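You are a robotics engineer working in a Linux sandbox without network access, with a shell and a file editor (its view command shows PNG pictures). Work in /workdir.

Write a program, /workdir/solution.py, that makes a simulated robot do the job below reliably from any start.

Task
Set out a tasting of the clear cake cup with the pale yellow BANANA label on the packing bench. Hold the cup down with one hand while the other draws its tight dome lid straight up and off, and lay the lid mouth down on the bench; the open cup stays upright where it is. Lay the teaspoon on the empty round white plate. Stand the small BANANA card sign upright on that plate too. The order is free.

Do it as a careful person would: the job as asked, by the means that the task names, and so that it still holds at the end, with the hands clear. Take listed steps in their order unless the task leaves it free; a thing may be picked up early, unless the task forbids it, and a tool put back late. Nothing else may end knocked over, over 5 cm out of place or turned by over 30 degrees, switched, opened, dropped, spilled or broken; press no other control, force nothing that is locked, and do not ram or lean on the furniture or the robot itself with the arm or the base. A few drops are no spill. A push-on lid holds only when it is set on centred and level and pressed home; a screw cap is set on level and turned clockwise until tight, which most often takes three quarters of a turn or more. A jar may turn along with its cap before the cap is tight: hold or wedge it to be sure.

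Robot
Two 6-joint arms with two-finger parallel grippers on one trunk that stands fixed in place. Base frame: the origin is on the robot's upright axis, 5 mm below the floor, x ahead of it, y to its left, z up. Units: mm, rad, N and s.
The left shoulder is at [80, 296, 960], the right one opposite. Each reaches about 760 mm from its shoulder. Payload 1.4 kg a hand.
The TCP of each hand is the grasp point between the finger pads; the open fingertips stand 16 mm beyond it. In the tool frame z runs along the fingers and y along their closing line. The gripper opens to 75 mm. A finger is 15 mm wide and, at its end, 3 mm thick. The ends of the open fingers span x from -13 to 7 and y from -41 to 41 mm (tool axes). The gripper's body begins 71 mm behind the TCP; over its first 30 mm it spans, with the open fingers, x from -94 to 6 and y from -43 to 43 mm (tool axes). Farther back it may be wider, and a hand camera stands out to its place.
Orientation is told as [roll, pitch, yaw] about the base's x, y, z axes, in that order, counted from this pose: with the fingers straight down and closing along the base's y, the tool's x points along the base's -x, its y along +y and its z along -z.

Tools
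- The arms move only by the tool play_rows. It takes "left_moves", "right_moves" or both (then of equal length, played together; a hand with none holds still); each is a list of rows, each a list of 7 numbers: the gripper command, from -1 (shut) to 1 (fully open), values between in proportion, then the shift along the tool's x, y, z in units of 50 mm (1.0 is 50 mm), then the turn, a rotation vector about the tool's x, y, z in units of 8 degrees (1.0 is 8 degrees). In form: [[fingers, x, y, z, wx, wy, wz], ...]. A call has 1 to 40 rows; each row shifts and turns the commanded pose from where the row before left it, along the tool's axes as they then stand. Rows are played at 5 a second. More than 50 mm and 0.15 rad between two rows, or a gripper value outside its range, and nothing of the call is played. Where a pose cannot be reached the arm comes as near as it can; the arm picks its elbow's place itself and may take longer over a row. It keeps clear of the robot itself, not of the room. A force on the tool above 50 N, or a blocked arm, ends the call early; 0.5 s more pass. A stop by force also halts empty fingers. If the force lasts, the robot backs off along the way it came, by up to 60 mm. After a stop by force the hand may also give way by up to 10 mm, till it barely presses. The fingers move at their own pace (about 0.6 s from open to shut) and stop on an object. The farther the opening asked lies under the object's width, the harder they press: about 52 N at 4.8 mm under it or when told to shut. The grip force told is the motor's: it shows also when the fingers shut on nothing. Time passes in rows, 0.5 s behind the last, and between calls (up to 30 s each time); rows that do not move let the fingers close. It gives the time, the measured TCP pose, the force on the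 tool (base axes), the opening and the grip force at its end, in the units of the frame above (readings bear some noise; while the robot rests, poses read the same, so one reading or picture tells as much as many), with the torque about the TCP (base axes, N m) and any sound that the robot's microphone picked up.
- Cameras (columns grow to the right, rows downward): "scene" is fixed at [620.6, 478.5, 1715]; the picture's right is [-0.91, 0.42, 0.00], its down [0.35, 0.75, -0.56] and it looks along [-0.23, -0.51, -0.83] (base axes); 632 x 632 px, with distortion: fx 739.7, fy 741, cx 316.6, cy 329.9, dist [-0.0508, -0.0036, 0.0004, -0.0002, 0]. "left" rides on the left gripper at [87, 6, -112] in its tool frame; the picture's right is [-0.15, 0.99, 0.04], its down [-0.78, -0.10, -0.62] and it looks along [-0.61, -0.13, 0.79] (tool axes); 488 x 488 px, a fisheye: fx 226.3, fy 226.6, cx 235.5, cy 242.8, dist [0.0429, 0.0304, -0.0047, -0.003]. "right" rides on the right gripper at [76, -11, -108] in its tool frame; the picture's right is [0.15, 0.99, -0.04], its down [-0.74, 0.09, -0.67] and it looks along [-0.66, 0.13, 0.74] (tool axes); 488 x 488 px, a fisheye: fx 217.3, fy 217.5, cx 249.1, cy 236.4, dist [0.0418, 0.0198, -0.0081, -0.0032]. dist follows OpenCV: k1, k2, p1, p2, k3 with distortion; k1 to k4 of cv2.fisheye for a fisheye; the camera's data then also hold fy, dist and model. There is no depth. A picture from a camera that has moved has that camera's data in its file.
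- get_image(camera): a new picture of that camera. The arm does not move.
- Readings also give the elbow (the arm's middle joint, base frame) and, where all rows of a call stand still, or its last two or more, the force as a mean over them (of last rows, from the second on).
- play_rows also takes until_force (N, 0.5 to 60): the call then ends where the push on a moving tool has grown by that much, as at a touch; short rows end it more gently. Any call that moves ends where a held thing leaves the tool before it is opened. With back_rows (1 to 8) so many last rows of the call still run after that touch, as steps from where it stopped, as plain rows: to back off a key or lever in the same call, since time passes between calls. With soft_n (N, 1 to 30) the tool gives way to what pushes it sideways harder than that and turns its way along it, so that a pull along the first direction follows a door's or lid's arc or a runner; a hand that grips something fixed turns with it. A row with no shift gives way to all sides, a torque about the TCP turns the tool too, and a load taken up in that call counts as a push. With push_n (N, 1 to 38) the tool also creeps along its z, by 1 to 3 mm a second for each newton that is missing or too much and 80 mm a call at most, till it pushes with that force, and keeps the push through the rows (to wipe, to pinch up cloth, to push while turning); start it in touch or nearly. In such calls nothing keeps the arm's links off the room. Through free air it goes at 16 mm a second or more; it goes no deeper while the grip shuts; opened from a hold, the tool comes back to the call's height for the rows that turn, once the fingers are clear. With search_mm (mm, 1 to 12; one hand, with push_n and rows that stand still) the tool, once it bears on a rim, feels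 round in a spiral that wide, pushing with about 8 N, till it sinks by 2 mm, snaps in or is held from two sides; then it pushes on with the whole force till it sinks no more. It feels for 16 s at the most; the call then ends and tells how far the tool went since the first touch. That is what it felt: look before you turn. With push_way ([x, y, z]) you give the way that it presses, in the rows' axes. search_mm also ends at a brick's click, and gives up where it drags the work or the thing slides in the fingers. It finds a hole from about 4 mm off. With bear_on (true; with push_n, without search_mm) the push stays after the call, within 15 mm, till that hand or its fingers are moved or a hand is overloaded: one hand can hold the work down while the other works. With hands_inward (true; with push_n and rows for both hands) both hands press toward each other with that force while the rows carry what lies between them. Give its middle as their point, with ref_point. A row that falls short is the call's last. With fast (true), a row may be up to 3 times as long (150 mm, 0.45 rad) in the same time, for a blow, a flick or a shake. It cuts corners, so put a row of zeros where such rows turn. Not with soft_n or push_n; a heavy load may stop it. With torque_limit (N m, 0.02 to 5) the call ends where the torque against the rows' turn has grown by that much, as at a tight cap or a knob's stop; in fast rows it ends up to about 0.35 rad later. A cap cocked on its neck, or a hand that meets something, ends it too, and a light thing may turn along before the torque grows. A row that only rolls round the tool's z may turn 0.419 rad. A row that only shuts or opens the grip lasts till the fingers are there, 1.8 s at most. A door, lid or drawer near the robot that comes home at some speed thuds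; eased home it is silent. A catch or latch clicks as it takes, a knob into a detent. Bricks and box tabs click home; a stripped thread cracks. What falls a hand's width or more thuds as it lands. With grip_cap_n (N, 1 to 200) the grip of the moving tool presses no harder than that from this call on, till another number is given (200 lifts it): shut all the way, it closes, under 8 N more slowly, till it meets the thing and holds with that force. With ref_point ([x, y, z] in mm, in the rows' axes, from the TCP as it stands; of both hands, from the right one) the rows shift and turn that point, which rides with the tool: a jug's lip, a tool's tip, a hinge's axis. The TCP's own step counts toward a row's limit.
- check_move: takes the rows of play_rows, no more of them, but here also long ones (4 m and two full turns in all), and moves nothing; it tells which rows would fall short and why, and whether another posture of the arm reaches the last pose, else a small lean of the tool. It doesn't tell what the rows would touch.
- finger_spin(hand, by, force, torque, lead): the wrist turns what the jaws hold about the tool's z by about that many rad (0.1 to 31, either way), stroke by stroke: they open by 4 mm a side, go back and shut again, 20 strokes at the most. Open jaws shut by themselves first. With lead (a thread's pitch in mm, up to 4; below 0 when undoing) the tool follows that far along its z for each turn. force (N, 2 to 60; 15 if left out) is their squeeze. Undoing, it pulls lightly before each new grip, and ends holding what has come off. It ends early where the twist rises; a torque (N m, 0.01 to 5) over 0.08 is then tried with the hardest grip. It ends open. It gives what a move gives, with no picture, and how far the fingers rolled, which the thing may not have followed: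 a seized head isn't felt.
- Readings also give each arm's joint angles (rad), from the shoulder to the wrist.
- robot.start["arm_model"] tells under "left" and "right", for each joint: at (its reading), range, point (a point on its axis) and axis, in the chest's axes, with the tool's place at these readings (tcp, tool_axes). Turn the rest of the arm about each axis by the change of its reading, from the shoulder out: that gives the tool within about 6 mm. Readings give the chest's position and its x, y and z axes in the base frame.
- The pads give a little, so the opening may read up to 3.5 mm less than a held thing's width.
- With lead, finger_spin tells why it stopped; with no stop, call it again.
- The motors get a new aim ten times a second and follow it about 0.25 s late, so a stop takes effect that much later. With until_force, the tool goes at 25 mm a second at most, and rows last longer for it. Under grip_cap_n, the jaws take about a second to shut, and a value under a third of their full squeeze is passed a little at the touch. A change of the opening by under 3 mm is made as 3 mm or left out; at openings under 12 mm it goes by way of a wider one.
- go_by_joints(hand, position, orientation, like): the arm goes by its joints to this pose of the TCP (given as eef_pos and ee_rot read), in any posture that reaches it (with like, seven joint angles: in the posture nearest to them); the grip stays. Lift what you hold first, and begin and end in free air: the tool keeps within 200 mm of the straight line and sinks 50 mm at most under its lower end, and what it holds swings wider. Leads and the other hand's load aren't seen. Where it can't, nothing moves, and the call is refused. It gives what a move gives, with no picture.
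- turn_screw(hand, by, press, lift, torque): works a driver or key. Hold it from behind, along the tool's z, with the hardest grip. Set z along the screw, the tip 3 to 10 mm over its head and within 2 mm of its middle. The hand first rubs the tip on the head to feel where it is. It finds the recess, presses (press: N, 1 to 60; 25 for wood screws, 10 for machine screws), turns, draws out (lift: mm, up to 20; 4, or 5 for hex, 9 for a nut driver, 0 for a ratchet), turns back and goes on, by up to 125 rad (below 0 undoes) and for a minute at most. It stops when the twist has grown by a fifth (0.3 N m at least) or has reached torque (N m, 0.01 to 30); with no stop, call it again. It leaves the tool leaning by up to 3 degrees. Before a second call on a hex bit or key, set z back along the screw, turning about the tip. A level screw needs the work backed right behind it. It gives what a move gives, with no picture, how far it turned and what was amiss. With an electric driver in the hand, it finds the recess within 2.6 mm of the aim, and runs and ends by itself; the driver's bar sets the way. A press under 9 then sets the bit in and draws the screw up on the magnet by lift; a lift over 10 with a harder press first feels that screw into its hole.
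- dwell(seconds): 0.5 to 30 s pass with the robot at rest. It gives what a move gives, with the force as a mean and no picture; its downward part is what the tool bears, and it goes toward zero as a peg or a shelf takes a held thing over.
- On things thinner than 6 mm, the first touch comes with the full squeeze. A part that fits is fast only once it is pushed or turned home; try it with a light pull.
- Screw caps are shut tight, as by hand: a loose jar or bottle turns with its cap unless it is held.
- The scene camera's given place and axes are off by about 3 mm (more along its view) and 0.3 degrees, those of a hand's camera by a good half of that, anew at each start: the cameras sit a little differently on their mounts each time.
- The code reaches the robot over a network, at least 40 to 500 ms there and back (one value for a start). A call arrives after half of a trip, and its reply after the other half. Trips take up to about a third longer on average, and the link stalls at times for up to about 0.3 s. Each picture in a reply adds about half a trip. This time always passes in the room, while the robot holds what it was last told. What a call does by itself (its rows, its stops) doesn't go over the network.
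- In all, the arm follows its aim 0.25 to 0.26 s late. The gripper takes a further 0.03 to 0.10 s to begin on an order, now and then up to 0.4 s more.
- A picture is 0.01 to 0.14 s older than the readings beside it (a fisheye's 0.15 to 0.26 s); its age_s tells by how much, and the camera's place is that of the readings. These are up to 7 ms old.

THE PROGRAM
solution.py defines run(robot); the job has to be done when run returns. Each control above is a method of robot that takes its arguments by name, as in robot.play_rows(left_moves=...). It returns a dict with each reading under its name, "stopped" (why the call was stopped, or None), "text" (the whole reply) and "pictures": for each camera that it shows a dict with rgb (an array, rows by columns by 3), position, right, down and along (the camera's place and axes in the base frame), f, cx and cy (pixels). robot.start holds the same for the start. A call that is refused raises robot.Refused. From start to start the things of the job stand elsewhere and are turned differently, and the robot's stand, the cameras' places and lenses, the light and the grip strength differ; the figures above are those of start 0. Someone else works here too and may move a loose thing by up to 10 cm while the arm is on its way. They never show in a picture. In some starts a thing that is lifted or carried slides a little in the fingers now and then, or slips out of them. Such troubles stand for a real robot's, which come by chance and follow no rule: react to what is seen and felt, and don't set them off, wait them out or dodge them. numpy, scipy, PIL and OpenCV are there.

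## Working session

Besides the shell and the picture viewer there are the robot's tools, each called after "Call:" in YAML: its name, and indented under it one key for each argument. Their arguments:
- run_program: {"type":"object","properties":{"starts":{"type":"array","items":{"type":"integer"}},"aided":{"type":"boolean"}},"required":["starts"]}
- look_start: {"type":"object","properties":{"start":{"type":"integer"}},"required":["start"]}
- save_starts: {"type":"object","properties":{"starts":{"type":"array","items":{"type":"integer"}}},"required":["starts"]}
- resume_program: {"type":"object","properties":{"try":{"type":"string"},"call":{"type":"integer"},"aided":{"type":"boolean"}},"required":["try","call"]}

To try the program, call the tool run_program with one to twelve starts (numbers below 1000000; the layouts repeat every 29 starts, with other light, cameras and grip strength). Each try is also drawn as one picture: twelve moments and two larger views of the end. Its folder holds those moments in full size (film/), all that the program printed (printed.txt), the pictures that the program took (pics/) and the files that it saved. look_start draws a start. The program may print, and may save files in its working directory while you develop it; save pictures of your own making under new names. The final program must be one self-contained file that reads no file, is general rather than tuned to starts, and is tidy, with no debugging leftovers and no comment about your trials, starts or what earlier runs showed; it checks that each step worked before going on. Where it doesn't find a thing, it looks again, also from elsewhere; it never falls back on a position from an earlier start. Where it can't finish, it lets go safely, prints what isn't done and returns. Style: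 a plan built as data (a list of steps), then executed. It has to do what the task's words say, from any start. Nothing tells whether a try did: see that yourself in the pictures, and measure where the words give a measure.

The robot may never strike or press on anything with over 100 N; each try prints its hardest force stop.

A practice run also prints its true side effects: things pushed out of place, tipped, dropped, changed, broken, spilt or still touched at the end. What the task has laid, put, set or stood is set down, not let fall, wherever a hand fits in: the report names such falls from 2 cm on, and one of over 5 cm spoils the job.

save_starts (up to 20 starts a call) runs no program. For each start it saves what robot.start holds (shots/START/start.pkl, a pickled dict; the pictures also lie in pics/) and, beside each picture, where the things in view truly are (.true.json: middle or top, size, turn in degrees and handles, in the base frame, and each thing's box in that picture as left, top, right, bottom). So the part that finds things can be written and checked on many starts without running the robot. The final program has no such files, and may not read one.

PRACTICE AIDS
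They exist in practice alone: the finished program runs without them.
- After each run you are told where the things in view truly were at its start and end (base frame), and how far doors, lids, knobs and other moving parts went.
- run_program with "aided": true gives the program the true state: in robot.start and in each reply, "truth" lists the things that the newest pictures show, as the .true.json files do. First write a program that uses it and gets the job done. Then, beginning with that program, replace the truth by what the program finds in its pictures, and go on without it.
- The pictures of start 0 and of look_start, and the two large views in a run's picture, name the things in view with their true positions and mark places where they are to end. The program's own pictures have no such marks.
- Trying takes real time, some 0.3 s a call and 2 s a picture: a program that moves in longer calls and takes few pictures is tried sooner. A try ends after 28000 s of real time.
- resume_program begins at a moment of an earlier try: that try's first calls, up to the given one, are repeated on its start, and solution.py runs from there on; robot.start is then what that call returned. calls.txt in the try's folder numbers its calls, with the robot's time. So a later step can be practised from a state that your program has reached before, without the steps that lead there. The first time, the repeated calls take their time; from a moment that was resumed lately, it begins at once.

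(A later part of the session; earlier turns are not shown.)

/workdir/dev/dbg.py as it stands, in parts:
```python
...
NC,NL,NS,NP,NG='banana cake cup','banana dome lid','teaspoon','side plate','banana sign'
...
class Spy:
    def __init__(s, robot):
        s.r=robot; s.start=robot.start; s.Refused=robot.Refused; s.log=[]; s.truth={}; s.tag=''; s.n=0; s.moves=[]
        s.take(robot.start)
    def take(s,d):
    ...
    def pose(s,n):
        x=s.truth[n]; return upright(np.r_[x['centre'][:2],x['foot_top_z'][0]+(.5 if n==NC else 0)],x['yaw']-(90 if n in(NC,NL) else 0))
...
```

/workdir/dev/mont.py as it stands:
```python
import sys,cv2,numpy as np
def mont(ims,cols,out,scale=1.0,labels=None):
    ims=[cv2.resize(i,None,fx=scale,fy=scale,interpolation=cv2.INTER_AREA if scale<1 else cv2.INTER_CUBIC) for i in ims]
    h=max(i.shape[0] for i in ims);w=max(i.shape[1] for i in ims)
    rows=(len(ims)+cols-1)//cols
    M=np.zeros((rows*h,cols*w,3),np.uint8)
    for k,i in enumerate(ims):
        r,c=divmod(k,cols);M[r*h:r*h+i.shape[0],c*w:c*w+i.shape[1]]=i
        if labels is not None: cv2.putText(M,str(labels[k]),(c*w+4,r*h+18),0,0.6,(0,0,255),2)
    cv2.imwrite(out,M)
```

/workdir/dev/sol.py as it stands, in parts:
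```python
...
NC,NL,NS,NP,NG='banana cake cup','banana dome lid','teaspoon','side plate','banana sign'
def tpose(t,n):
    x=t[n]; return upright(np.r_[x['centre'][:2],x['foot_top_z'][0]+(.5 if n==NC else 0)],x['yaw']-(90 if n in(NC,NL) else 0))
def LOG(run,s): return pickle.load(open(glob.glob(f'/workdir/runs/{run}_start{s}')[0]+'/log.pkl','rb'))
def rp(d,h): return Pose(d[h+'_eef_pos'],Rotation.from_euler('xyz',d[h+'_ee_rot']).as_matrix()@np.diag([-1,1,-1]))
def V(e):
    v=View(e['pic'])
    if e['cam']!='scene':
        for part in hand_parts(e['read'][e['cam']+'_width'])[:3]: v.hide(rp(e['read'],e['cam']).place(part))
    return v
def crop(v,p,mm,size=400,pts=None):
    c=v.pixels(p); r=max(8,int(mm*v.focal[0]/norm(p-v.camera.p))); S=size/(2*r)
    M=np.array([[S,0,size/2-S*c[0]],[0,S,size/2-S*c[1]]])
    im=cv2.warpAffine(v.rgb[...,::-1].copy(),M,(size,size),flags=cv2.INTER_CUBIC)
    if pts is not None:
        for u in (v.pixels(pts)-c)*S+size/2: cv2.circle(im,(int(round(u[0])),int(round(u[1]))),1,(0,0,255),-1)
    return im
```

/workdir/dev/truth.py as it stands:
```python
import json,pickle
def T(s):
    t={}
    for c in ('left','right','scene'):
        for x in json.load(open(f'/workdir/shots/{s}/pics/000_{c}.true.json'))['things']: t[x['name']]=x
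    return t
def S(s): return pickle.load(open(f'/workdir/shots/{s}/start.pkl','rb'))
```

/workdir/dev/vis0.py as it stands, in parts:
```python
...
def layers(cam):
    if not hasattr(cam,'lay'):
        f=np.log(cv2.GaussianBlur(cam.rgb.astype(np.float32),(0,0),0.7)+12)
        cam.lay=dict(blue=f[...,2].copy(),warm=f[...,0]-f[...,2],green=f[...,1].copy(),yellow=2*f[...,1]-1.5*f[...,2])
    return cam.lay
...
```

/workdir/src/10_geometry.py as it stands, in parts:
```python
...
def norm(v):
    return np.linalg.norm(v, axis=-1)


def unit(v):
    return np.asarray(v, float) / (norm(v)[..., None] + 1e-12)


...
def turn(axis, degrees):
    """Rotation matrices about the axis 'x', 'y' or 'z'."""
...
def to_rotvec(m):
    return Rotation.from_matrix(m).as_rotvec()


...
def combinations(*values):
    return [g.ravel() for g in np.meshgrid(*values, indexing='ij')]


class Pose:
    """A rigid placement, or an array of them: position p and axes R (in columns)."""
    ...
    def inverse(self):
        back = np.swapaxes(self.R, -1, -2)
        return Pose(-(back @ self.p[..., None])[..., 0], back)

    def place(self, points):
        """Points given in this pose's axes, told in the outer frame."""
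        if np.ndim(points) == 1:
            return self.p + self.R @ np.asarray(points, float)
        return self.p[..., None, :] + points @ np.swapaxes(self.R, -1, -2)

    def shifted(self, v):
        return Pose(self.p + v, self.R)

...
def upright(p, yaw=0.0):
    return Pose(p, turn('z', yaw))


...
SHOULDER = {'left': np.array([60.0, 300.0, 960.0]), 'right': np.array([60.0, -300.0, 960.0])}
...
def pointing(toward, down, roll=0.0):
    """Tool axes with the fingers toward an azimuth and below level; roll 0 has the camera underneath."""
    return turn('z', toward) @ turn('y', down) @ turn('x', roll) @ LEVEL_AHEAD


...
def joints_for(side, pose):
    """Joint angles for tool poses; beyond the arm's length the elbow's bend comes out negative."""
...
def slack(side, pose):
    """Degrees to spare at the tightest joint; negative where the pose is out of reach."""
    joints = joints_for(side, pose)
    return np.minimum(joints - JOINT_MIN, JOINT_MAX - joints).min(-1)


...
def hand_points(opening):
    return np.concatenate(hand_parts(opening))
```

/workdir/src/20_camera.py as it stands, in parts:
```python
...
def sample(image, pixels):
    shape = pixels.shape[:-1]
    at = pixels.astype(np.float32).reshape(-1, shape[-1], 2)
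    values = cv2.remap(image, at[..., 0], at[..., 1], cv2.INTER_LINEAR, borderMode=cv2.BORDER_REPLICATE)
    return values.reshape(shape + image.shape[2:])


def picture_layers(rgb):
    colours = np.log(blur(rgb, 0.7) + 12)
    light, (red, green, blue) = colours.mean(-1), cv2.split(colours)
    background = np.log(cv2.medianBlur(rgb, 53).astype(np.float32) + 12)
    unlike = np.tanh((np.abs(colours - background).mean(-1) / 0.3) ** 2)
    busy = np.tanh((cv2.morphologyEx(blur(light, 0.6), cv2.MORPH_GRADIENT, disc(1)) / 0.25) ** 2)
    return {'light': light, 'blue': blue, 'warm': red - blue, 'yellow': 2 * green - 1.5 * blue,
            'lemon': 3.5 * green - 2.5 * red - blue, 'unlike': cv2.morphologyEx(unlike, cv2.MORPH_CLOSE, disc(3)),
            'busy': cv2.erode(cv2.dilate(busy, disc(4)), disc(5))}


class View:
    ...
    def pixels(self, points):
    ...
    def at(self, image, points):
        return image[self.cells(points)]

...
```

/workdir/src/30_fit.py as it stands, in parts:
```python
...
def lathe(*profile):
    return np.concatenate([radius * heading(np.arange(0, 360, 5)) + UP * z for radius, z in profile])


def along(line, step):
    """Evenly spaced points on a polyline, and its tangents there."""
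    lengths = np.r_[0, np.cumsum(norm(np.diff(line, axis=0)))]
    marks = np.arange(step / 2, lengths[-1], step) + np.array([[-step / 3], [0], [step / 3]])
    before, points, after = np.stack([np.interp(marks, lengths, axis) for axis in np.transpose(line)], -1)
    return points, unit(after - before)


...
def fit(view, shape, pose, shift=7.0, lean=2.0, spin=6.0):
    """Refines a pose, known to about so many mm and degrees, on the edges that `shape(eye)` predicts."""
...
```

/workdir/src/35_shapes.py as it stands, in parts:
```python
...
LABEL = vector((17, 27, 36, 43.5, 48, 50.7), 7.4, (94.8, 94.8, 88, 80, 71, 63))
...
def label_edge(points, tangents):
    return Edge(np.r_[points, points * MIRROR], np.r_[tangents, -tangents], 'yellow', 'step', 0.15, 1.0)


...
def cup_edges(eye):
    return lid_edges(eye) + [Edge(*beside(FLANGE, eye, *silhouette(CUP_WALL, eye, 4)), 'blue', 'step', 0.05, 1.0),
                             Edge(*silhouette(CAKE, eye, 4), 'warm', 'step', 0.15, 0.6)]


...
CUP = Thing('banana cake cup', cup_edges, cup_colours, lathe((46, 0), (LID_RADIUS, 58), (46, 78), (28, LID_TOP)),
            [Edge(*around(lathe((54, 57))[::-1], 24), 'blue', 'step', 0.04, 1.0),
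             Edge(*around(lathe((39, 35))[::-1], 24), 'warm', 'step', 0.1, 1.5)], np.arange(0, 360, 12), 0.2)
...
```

```bash
cd /workdir; cat >> dev/dbg.py <<'E'
_track=track
def track(view,thing,pose,*a,**k):
    r=_track(view,thing,pose,*a,**k)
    SPY[0].log[-1].setdefault('tracks',[]).append((thing.name,(pose.p,pose.R),None if r is None else (r.p,r.R))); return r
SPY=[]
E
sed -i 's/        s.take(robot.start)/        s.take(robot.start); SPY.append(s)/' dev/dbg.py
cat >> dev/sol.py <<'E'
def epts(v,shape,p): return p.place(np.concatenate([e.points for e in shape(p.inverse().place(v.camera.p))]))
def MOV(run,s): return pickle.load(open(f'/workdir/runs/{run}_start{s}/moves.pkl','rb'))
E
python3 - <<'E'
exec(open('/workdir/dev/sol.py').read())
ims=[]
for s in (2,14):
    cup=None
    for e in [e for e in LOG('014',s) if e['tag']=='hold']:
        v=V(e); T=tpose(e['truth'],NC); cup=track(v,CUP,cup or T)
        print(e['n'],T.p,'%.0f'%T.yaw,cup.p-T.p,np.degrees(to_rotvec(cup.R@T.R.T)))
        ims.append(crop(v,cup.place((0,0,40)),80,380,epts(v,cup_edges,cup)))
mont(ims,5,'dev/z.png')
for k,r in MOV('014',2)[4:30]: print(rp(r,'left').p,joints_for('left',rp(r,'left')),np.array(k['left_moves']).sum(0)[1:]*[50,50,50,8,8,8])
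E
```

```text
10 [551.  234.  891.5] -177 [-1.5  3.2 -6.9] [ 2.3  0.1 -9.9]
22 [551.  234.  891.5] -177 [-0.5  1.4 -5.6] [  2.5   0.  -11. ]
34 [551.  234.  891.5] -177 [-0.3  1.3 -4.6] [ 2.2  0.2 -9.4]
46 [555.  227.  891.5] 179 [-1.4  3.7 -4.7] [  3.1   0.7 -11. ]
58 [560.  219.  891.5] 177 [ 0.2  2.  -4. ] [  2.3   0.3 -11.7]
17 [626.  349.  903.5] 162 [-2.6 -4.5 -6.2] [ 1.1  3.  -2.6]
20 [626.  349.  903.5] 162 [-1.7 -5.5 -5.6] [ 1.2  3.4 -2.8]
24 [626.  346.  903.5] 160 [-4.  -3.2 -4.4] [ 2.1  4.  -2. ]
35 [627.  344.  903.5] 161 [-4.2 -2.9 -4.6] [ 2.7  4.4 -2.9]
46 [631.  337.  903.5] 162 [-3.5 -1.7 -4.5] [ 2.7  4.4 -2.7]
[534.2 321.8 973.4] [ 19.6  53.4  30.1  86.6 -40.3 -67.6] [-135.7  -24.7  182.3   11.1   27.  -118.4]
[533.9 322.5 969.2] [ 19.8  53.8  30.4  86.5 -40.6 -67.6] [-3.   0.1  2.2 -0.1  0.4 -0.6]
[579.  311.5 926.9] [ 16.3  68.7   9.5  84.9 -38.8 -61.4] [-19.2 -29.1  48.3   0.9  -3.6  14.1]
[578.4 309.7 926.1] [ 16.1  68.9   9.4  85.2 -38.6 -61.4] [ 6.4  1.7 -2.2 -0.7  0.1 -0.8]
[576.1 307.4 925.7] [ 15.9  68.3  10.5  85.3 -38.6 -61.5] [ 5.6  1.8 -3.3 -0.5  0.1 -0.9]
[566.  304.2 931.7] [ 15.8  65.   15.9  85.4 -38.5 -62.5] [ 4.5  1.5 -4.3 -0.3  0.  -0.9]
[567.5 304.5 938.2] [ 15.8  64.3  15.7  85.3 -38.5 -63.1] [ 1.   1.1 -1.1 -0.2  0.1 -0.6]
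[565.5 303.8 933.7] [ 15.8  64.8  15.8  85.8 -38.3 -63.1] [-1.6  3.8  3.2 -0.8  0.3 -0.7]
[563.1 303.8 930.1] [ 15.9  64.9  16.5  85.9 -38.3 -62.9] [-0.2  2.   0.2 -0.3  0.2 -0.3]
[562.2 303.  930. ] [ 15.8  64.6  17.2  85.8 -38.4 -63.1] [ 1.5  0.1 -1.9  0.1  0.  -0. ]
[562.2 303.6 932.4] [ 15.9  64.5  16.8  86.1 -38.3 -62.9] [ 1.1 -0.1 -2.3  0.2 -0.1  0.1]
[561.3 303.3 934.2] [ 15.9  63.9  17.5  85.9 -38.3 -63. ] [ 0.5  0.5 -0.5 -0.   0.1 -0.2]
[554.9 302.  933.1] [ 15.9  62.7  20.3  86.  -38.4 -63.2] [-0.4  0.7  0.7 -0.1  0.2 -0.3]
[581.3 291.9 935.8] [ 14.   68.5   7.6  85.8 -38.2 -62.4] [  0.4 -18.5  17.5   1.9  -1.4   5.9]
[575.6 288.1 923.9] [ 13.7  68.1  11.3  85.1 -38.2 -62.6] [ 0.4  6.2  5.1 -1.5  0.9 -1.9]
[574.4 288.2 925.8] [ 13.7  67.6  11.9  85.2 -38.2 -63.1] [ 2.7  1.5 -3.5 -0.2  0.3 -1. ]
[574.1 288.5 927. ] [ 13.8  67.4  12.1  85.3 -38.2 -63.3] [ 2.1  2.1 -2.1 -0.3  0.3 -0.8]
[567.6 286.3 924.5] [ 13.7  66.6  14.4  85.9 -38.2 -63.9] [ 1.8  2.5 -1.  -0.4  0.3 -0.7]
[567.7 288.  926.6] [ 13.9  66.1  14.9  85.7 -38.2 -63.9] [ 2.   0.4 -3.3  0.1  0.   0. ]
[561.4 286.8 929.9] [ 14.   64.2  17.8  85.7 -38.2 -63.9] [ 2.2  0.9 -1.1 -0.1  0.1 -0. ]
[561.6 285.8 929.8] [ 13.9  64.5  17.3  86.  -38.2 -63.9] [ 0.4 -0.   0.9 -0.1  0.2 -0.2]
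[561.6 285.8 929.9] [ 13.9  64.5  17.3  86.  -38.2 -63.9] [-0.2  0.2  0.3 -0.   0.1 -0.2]
[558.6 285.9 928.2] [ 14.   64.1  18.6  86.1 -38.2 -64.2] [-0.2  0.2  0.4 -0.   0.1 -0.2]
[560.9 285.3 932.2] [ 13.8  63.9  18.1  85.8 -38.3 -64.3] [ 0.9 -1.1 -0.5  0.2  0.   0.2]
[585.4 289.2 933.8] [ 13.7  69.    7.3  85.  -38.5 -64.2] [ -5.3 -16.1   7.5   2.5  -1.    2.7]
[577.2 281.2 921.2] [ 13.   68.4  11.6  84.8 -38.6 -64.8] [ 4.1  6.5  5.  -1.7  0.9 -1.3]
```

View /workdir/dev/z.png

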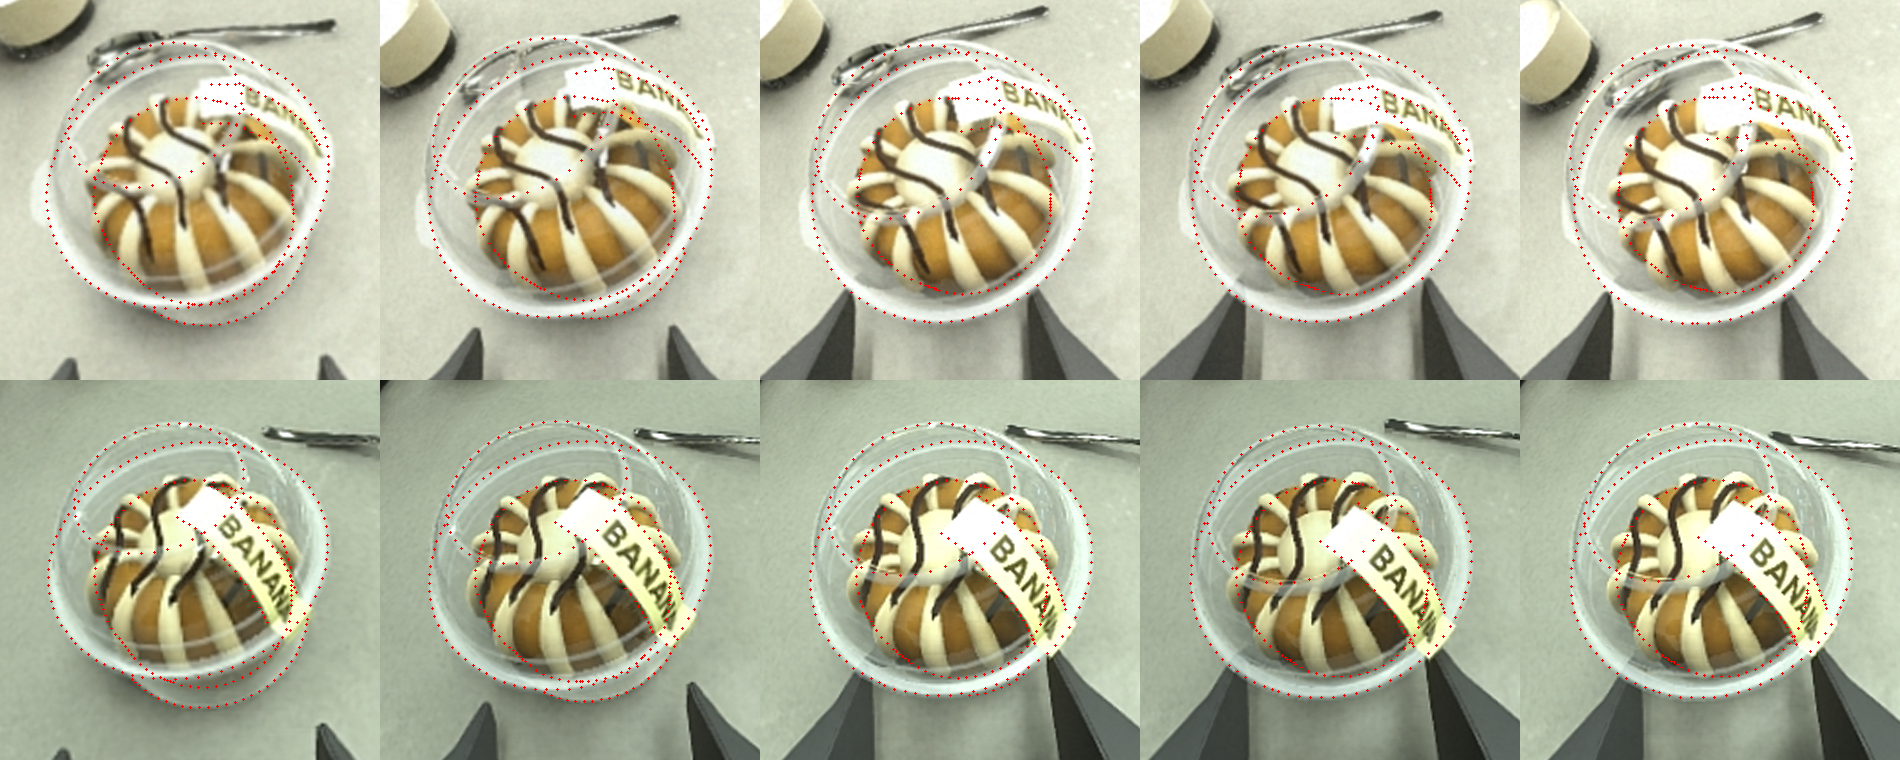

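```bash
cd /workdir; python3 - <<'E'
exec(open('/workdir/dev/sol.py').read())
print('rows: distance; cols approach az rel. radial; entry min |tau| (dn)')
A=np.arange(-130,-29,5)
print('    '+' '.join('%6d'%a for a in A))
for h in (35,):
  for D in (400,440,480,520,560,600,640):
    o=[]
    for a in A:
        dn,ta=combinations(np.arange(30,61,5),np.arange(-35,36,5))
        H=Pose(R=turn('z',a))@Pose((-25,0,h),turn('x',ta)@pointing(0,dn,180))@Pose((-7,0,-16))
        ok=(slack('left',H.shifted((60+D,300,902)))>6)&(H.place(hand_points(75))[...,2].min(1)>2)
        c=np.abs(ta)+.01*np.abs(dn-45)+1e3*~ok; i=np.argmin(c)
        o.append('%3d/%2d'%(ta[i],dn[i]) if ok[i] else '     .')
    print(D,' '.join(o))
print(np.sort([int(norm((tpose(TR(s),NC).p-SHOULDER['left'])[:2])) for s in range(29)]))
print(np.sort([int(norm((tpose(TR(s),NC).p-SHOULDER['right'])[:2])) for s in range(29)]))
E
ls runs/00*/; head -c 1500 dev/e7.py
```

```text
rows: distance; cols approach az rel. radial; entry min |tau| (dn)
      -130   -125   -120   -115   -110   -105   -100    -95    -90    -85    -80    -75    -70    -65    -60    -55    -50    -45    -40    -35    -30
400      .      .      .  30/60  20/60  15/60  15/55  10/55   5/55   0/60   0/45   0/45   0/45   0/45   0/45   0/45   0/45      .      .      .      .
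440      .      .      .      .  30/60  20/60  20/55  15/55  10/55   5/55   0/55   0/45   0/45   0/45   0/45   0/45 -10/50      .      .      .      .
480      .      .      .      .      .  30/60  25/60  20/55  15/55  10/50   5/50   0/45   0/45   0/45   0/45   0/45      .      .      .      .      .
520      .      .      .      .      .      .  30/60  25/60  20/55  15/55  10/55   5/45   0/45   0/45   0/45   0/45      .      .      .      .      .
560      .      .      .      .      .      .      .      .  30/60  25/60  20/55  15/55   5/45   0/45   0/45  20/55      .      .      .      .      .
600      .      .      .      .      .      .      .      .      .      .  30/60  25/60  20/55  15/55   5/45      .      .      .      .      .      .
640      .      .      .      .      .      .      .      .      .      .      .      .  30/60  25/60  20/55      .      .      .      .      .      .
[441 450 458 459 476 477 481 482 488 488 491 491 493 495 496 500 500 501 501 507 512 535 547 552 555 568 568 584 597]
[634 637 640 649 649 666 681 692 693 700 712 725 725 727 737 739 747 752 755 758 759 765 769 784 797 805 838 839 861]
runs/003_start0/:
calls.txt
film
film.png
log.pkl
pics
printed.txt
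solution.py

runs/004_start0/:
calls.txt
film
film.png
log.pkl
pics
printed.txt
solution.py

runs/005_start0/:
calls.txt
film
film.png
log.pkl
pics
printed.txt
solution.py

runs/006_start0/:
calls.txt
film
film.png
log.pkl
pics
printed.txt
solution.py

runs/007_start0/:
calls.txt
film
film.png
log.pkl
pics
printed.txt
solution.py

runs/008_start0/:
calls.txt
film
film.png
log.pkl
pics
printed.txt
solution.py

runs/009_start0/:
D.pkl
calls.txt
film
film.png
log.pkl
pics
printed.txt
solution.py
def run(robot):
    b=Bot(robot)
    K={h:Kin(robot.start['arm_model'][h],np.array(robot.start['chest position'])) for h in ('left','right')}
    for h in ('right','left'): b.move(h,b.cmd[h][0]+[0,0,130],say=False)
    c,Rc=truecup(b.truth[CUP])
    az=-61;u=U(az);Rl=toolR(az,48,180)
    b.move(h,c-u*110+UP*110,toolR(az,60,-90),say=False)
    b.move(h,c-u*110+UP*110,Rl,say=False)
    A=126
    c,Rc=see(b,h,False)
    for dist in (62,50,44,41):
        goto(b,h,c+Rc@(-U(A)*dist+UP*42),Rc@toolR(A,45,180)); c,Rc=see(b,h,dist<42)
    for cap in (4,30):
        b.move(h,grip=0,grip_cap_n=cap,say=False); quiet(b,h,cap)
    h='right'
    c,Rc=truecup(b.truth[CUP])
    ar=np.degrees(np.arctan2(c[1]+300,c[0]-60)); v=U(ar); Rr=toolR(ar,2,90)
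    b.move('right',c-v*166+UP*165,Rr,grip=22,say=False)
    b.move('right',c-v*100+UP*90,say=False)
    A=ar-(b.truth[CUP]['yaw']-90)
    c,Rc=see(b,h,False)
    for dist in (85,75,66,62):
        goto(b,h,c+Rc@(-U(A)*dist+UP*58.5-U(A+90)*-3),Rc@toolR(A,1,90)); c,Rc=see(b,h,dist<70)
    for cap in (5,200):
        b.move(h,grip=0,grip_cap_n=cap,say=False); quiet(b,h,cap)
    see(b,h)
    C=np.diag(1/np.array([80,80,1e9,80,12,12,12])/1000)
    base={h:b.cmd[h] for h in K}
    J={h:K[h].fk(b.last[h+'_joint angles'],True)[2] for h in K}
    D=[]
    for P in np.arange(2,21,1.5):
        T={}
        for h,sg in (('left',-1),('right',1)):
            d=J[h]@C@J[h].T@[0,0,sg*P,0,0,0]
            T[h]=(base[h][0]+d[:3],rotv(d[3:])@base[h][1])
        d=b
```

```bash
cd /workdir; python3 - <<'E'
exec(open('/workdir/dev/sol.py').read())
print(TR(0)[NC]); print(TR(0)[NL])
for n in (NC,NL,NP,NS): print(n,sorted({tuple(TR(s)[n]['size']) for s in range(40) if n in TR(s)})[::3])
ims=[]
E=[[e for e in LOG(r,s) if e['tag']=='hold'][1] for r,s in (('014',2),('014',14),('012',0),('012',5))]
for k in ('rgb','light','lemon'):
  for e in E:
    v=V(e); T=tpose(e['truth'],NC)
    if k!='rgb':
        l=v.layers[k]; l=(l-np.median(l[100:300,150:350]))*(200 if k=='light' else 400)+128
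        v.rgb=np.repeat(np.clip(l,0,255).astype(np.uint8)[...,None],3,-1)
    ims.append(crop(v,T.place((0,0,55)),70,400))
mont(ims,4,'dev/z.png')
E
```

```text
{'name': 'banana cake cup', 'centre': [512.0, 226.0, 933.0], 'size': [101.0, 96.0, 56.0], 'yaw': -97.0, 'tilt': 0, 'foot_top_z': [904.0, 961.0], 'box': [256, 462, 357, 568]}
{'name': 'banana dome lid', 'centre': [512.0, 226.0, 979.0], 'size': [111.0, 111.0, 37.0], 'yaw': -97.0, 'tilt': 0, 'foot_top_z': [961.0, 998.0], 'box': [249, 460, 359, 561]}
banana cake cup [(101.0, 96.0, 56.0)]
banana dome lid [(111.0, 111.0, 37.0)]
side plate [(200.0, 197.0, 20.0)]
teaspoon [(140.0, 29.0, 14.0)]
```

View /workdir/dev/z.png

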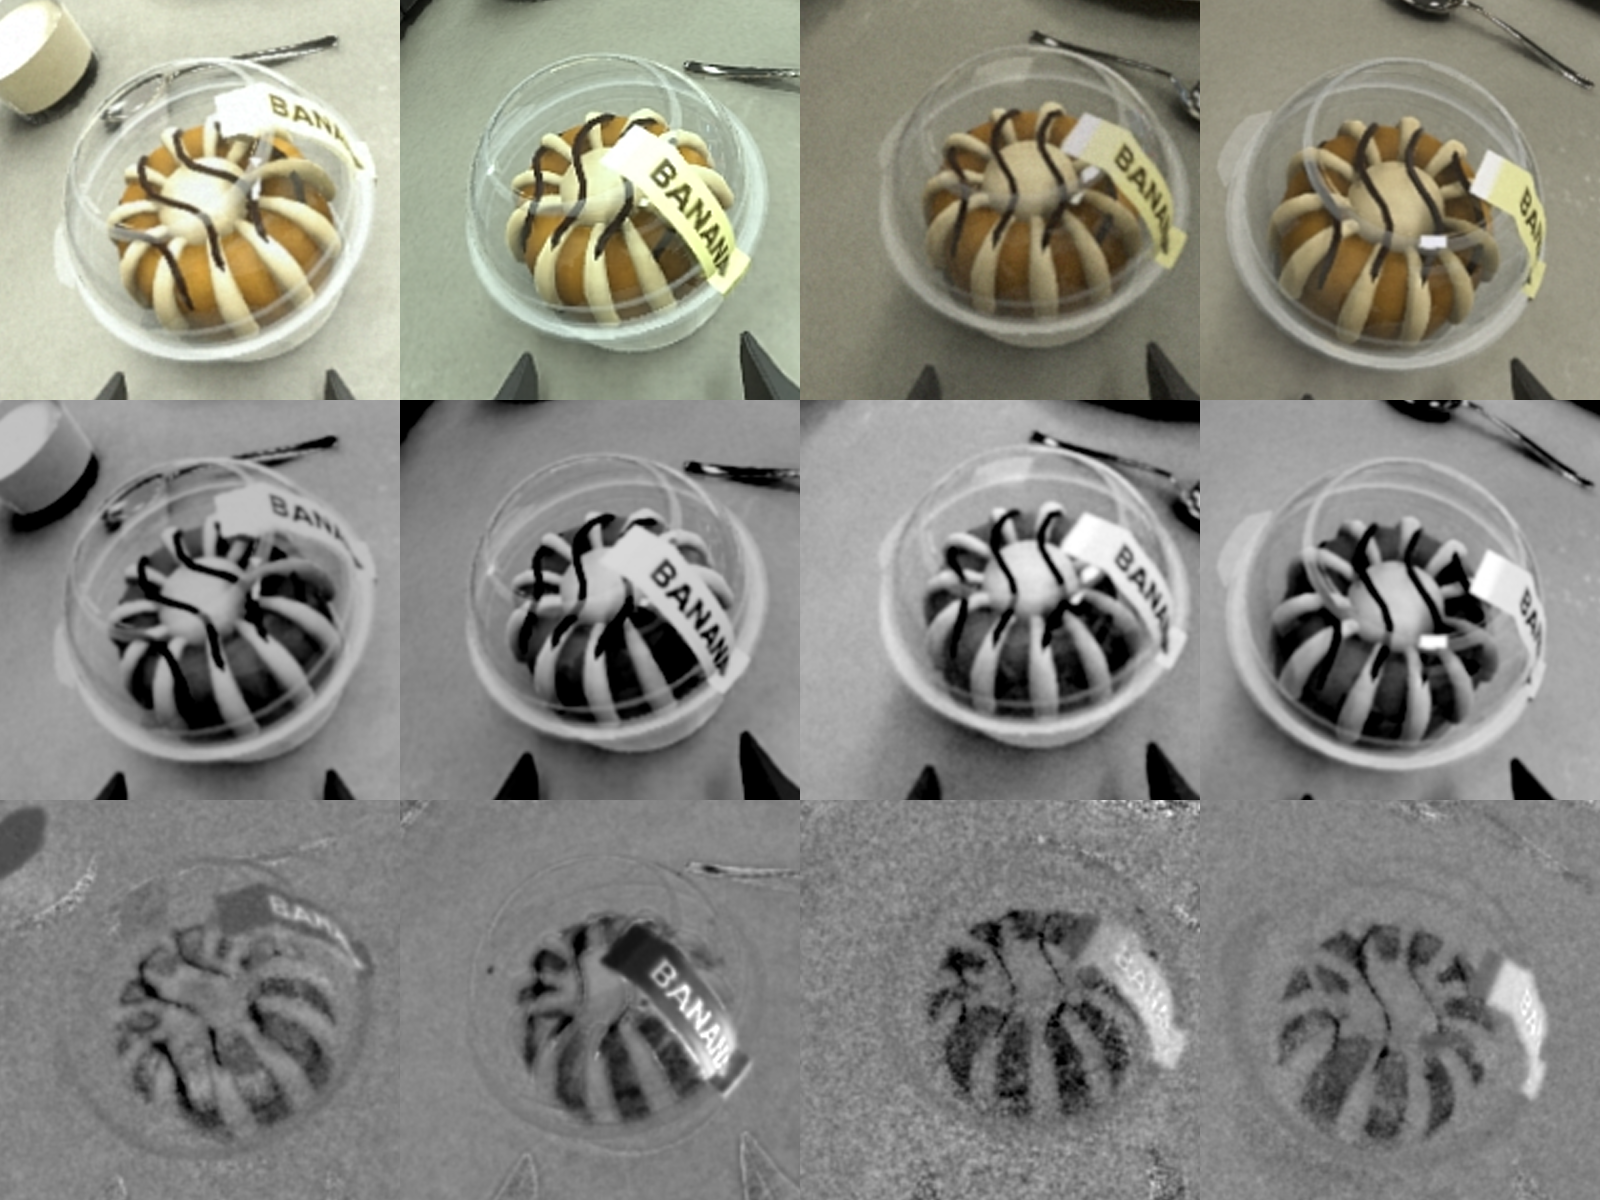

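```bash
cd /workdir; python3 - <<'E'
p='src/20_camera.py'; s=open(p).read()
s=s.replace("return {'light': light, 'blue': blue,","return {'light': light, 'green': green, 'blue': blue,")
open(p,'w').write(s)
p='src/35_shapes.py'; s=open(p).read()
s=s.replace("'yellow', 'step', 0.15, 1.0)","'green', 'step', 0.08, 1.0)")
open(p,'w').write(s)
E
cat > dev/g6.py <<'E'
exec(open('/workdir/dev/sol.py').read())
E1=[e for r,s in (('014',2),('014',14),('012',0),('012',5)) for e in [e for e in LOG(r,s) if e['tag']=='hold'][:5:2]]
E4=[e for r,s in (('014',2),('014',14),('012',0),('012',5)) for e in [e for e in LOG(r,s) if e['tag']=='pinch'][:3:2]]
E2=[LOG('010',s)[0] for s in range(12)]; E3=[LOG('010',s)[1] for s in range(12)]
def scores(v,pose,yaws):
    mid,tan=along(LABEL*(1,0,1),1.5)
    P=pose@upright((0,0,0),yaws)
    eye=P.inverse().place(v.camera.p)
    facing=np.abs(np.sum(np.cross(tan,(0,1,0))*unit(eye[:,None]-mid),-1))+.1
    w=facing/facing.sum(1,keepdims=True)
    def S(layer,y): return sample(v.layers[layer],v.pixels(P.place(mid+(0,y,0))))-np.median(v.at(v.layers[layer],pose.place(lathe((60,0),(80,0)))))
    g=np.minimum(S('green',5.5),S('green',-5.5))
    o=(S('green',9.5)+S('green',-9.5))/2
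    l=np.mean([np.maximum(S('lemon',y),0) for y in (-5,-2,2,5)],0)
    t=np.clip(g-np.minimum(S('blue',1.5),S('blue',-1.5)),0,.6)
    return [(x*w).sum(1) for x in (np.maximum(g,-.15),np.clip(g-o,-.15,.15),l,t*(g>-.05))]
np.set_printoptions(precision=0)
yaws=np.arange(-180,180,1.)
for E in (E1,E4,E2,E3):
    R=[]
    for e in E:
        v=V(e); T=tpose(e['truth'],NC); p=fit(v,lambda eye:cup_edges(eye)[1:],T,spin=.1).pose
        R.append(scores(v,p,yaws))
    R=np.array(R); print()
    for w in ((1,0,0,0),(0,1,0,0),(0,0,1,0),(0,0,0,1),(1,0,1,0),(1,1,2,0),(1,1,2,.5),(0,1,1,0),(.5,1,3,.3)):
        print(w,yaws[np.argmax(np.einsum('k,nky->ny',w,R),1)].astype(int))
E
python3 dev/g6.py
```

```text
(1, 0, 0, 0) [-2 -3 -4 -2 -1 -3 -5 -7 -6 -1 -2 -2]
(0, 1, 0, 0) [-2 -3 -4 -2  0 -3 -5 -7 -7 -2 -2 -3]
(0, 0, 1, 0) [ -7 101  -8  -5  -4  -7  -5  -7  -6  -1  -2  -2]
(0, 0, 0, 1) [ -2 -69  -4  -2  -1  -4  -5  -7  -6  -2  -1  -1]
(1, 0, 1, 0) [-2 -3 -3 -1 -1 -3 -5 -7 -6 -1 -2 -2]
(1, 1, 2, 0) [-2 -3 -3 -1 -1 -3 -5 -7 -6 -1 -2 -2]
(1, 1, 2, 0.5) [-2 -3 -3 -2 -1 -3 -5 -7 -6 -2 -2 -2]
(0, 1, 1, 0) [-2 -3 -3 -2 -1 -3 -5 -7 -6 -2 -2 -2]
(0.5, 1, 3, 0.3) [-2 -2 -3 -2 -1 -3 -5 -7 -6 -2 -2 -2]

(1, 0, 0, 0) [   1  -96    1   89  -50   58 -109   55]
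(0, 1, 0, 0) [  -1   -1  114 -102 -117   66 -135 -143]
(0, 0, 1, 0) [  -3   -1 -140 -168  -48    2  -44   -6]
(0, 0, 0, 1) [   1   -1   87  -89  -50   75   75 -138]
(1, 0, 1, 0) [  1  -1   1  89 -50  58 -48  60]
(1, 1, 2, 0) [   1   -1    1   88  -50 -126  -49   77]
(1, 1, 2, 0.5) [   1   -1   70   89  -50 -126  -48   77]
(0, 1, 1, 0) [  -1   -1  114 -102  -51 -128  -49   78]
(0.5, 1, 3, 0.3) [   1   -1  114  148  -50 -126  -48   77]

(1, 0, 0, 0) [  -2    0   -1   -3   -3   -1 -167   -1    0   -2   -4   -3]
(0, 1, 0, 0) [-3  0 -2 -3 -3 -2  3  0  1 -3 -3 -4]
(0, 0, 1, 0) [-2 -1 -1 -3 -3 -1  0  2  0 -3 -4 -7]
(0, 0, 0, 1) [  -3    0   -1   -3   -3   -2 -180   72    0   -3   -4  100]
(1, 0, 1, 0) [-2  0 -1 -3 -3 -1  0 -1  0 -2 -4 -4]
(1, 1, 2, 0) [-2  0 -2 -3 -3 -1  1 -1  0 -3 -4 -4]
(1, 1, 2, 0.5) [-2  0 -1 -3 -3 -1  1 -1  0 -3 -4 -4]
(0, 1, 1, 0) [-2 -1 -2 -3 -3 -2  2  0  0 -3 -3 -4]
(0.5, 1, 3, 0.3) [-2  0 -1 -3 -3 -2  1  0  0 -3 -4 -4]

(1, 0, 0, 0) [ -4   0  -1   1   0   0 -13  -5   0   0  -2  -3]
(0, 1, 0, 0) [ -5  -1  -1   1  -1   0 -13  -6  -1   0  -4  -3]
(0, 0, 1, 0) [  -5   -5    2    1   -4   -1 -168   -4    0   -4   -4   -4]
(0, 0, 0, 1) [ -4 -36   0   1   0   1 -13 -67   0   1  -2  -2]
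(1, 0, 1, 0) [ -4   0  -1   1   0   0 -13  -5   0   0  -3  -3]
(1, 1, 2, 0) [ -4   0  -1   1   0   0 -13  -6   0   0  -3  -3]
(1, 1, 2, 0.5) [ -4   0  -1   1   0   1 -13  -5   0   0  -3  -3]
(0, 1, 1, 0) [  -5   -2   -2    1   -1    0 -174   -6    0    0   -4   -3]
(0.5, 1, 3, 0.3) [  -4    0   -1    1    0    1 -174   -5    0    0   -3   -3]
```

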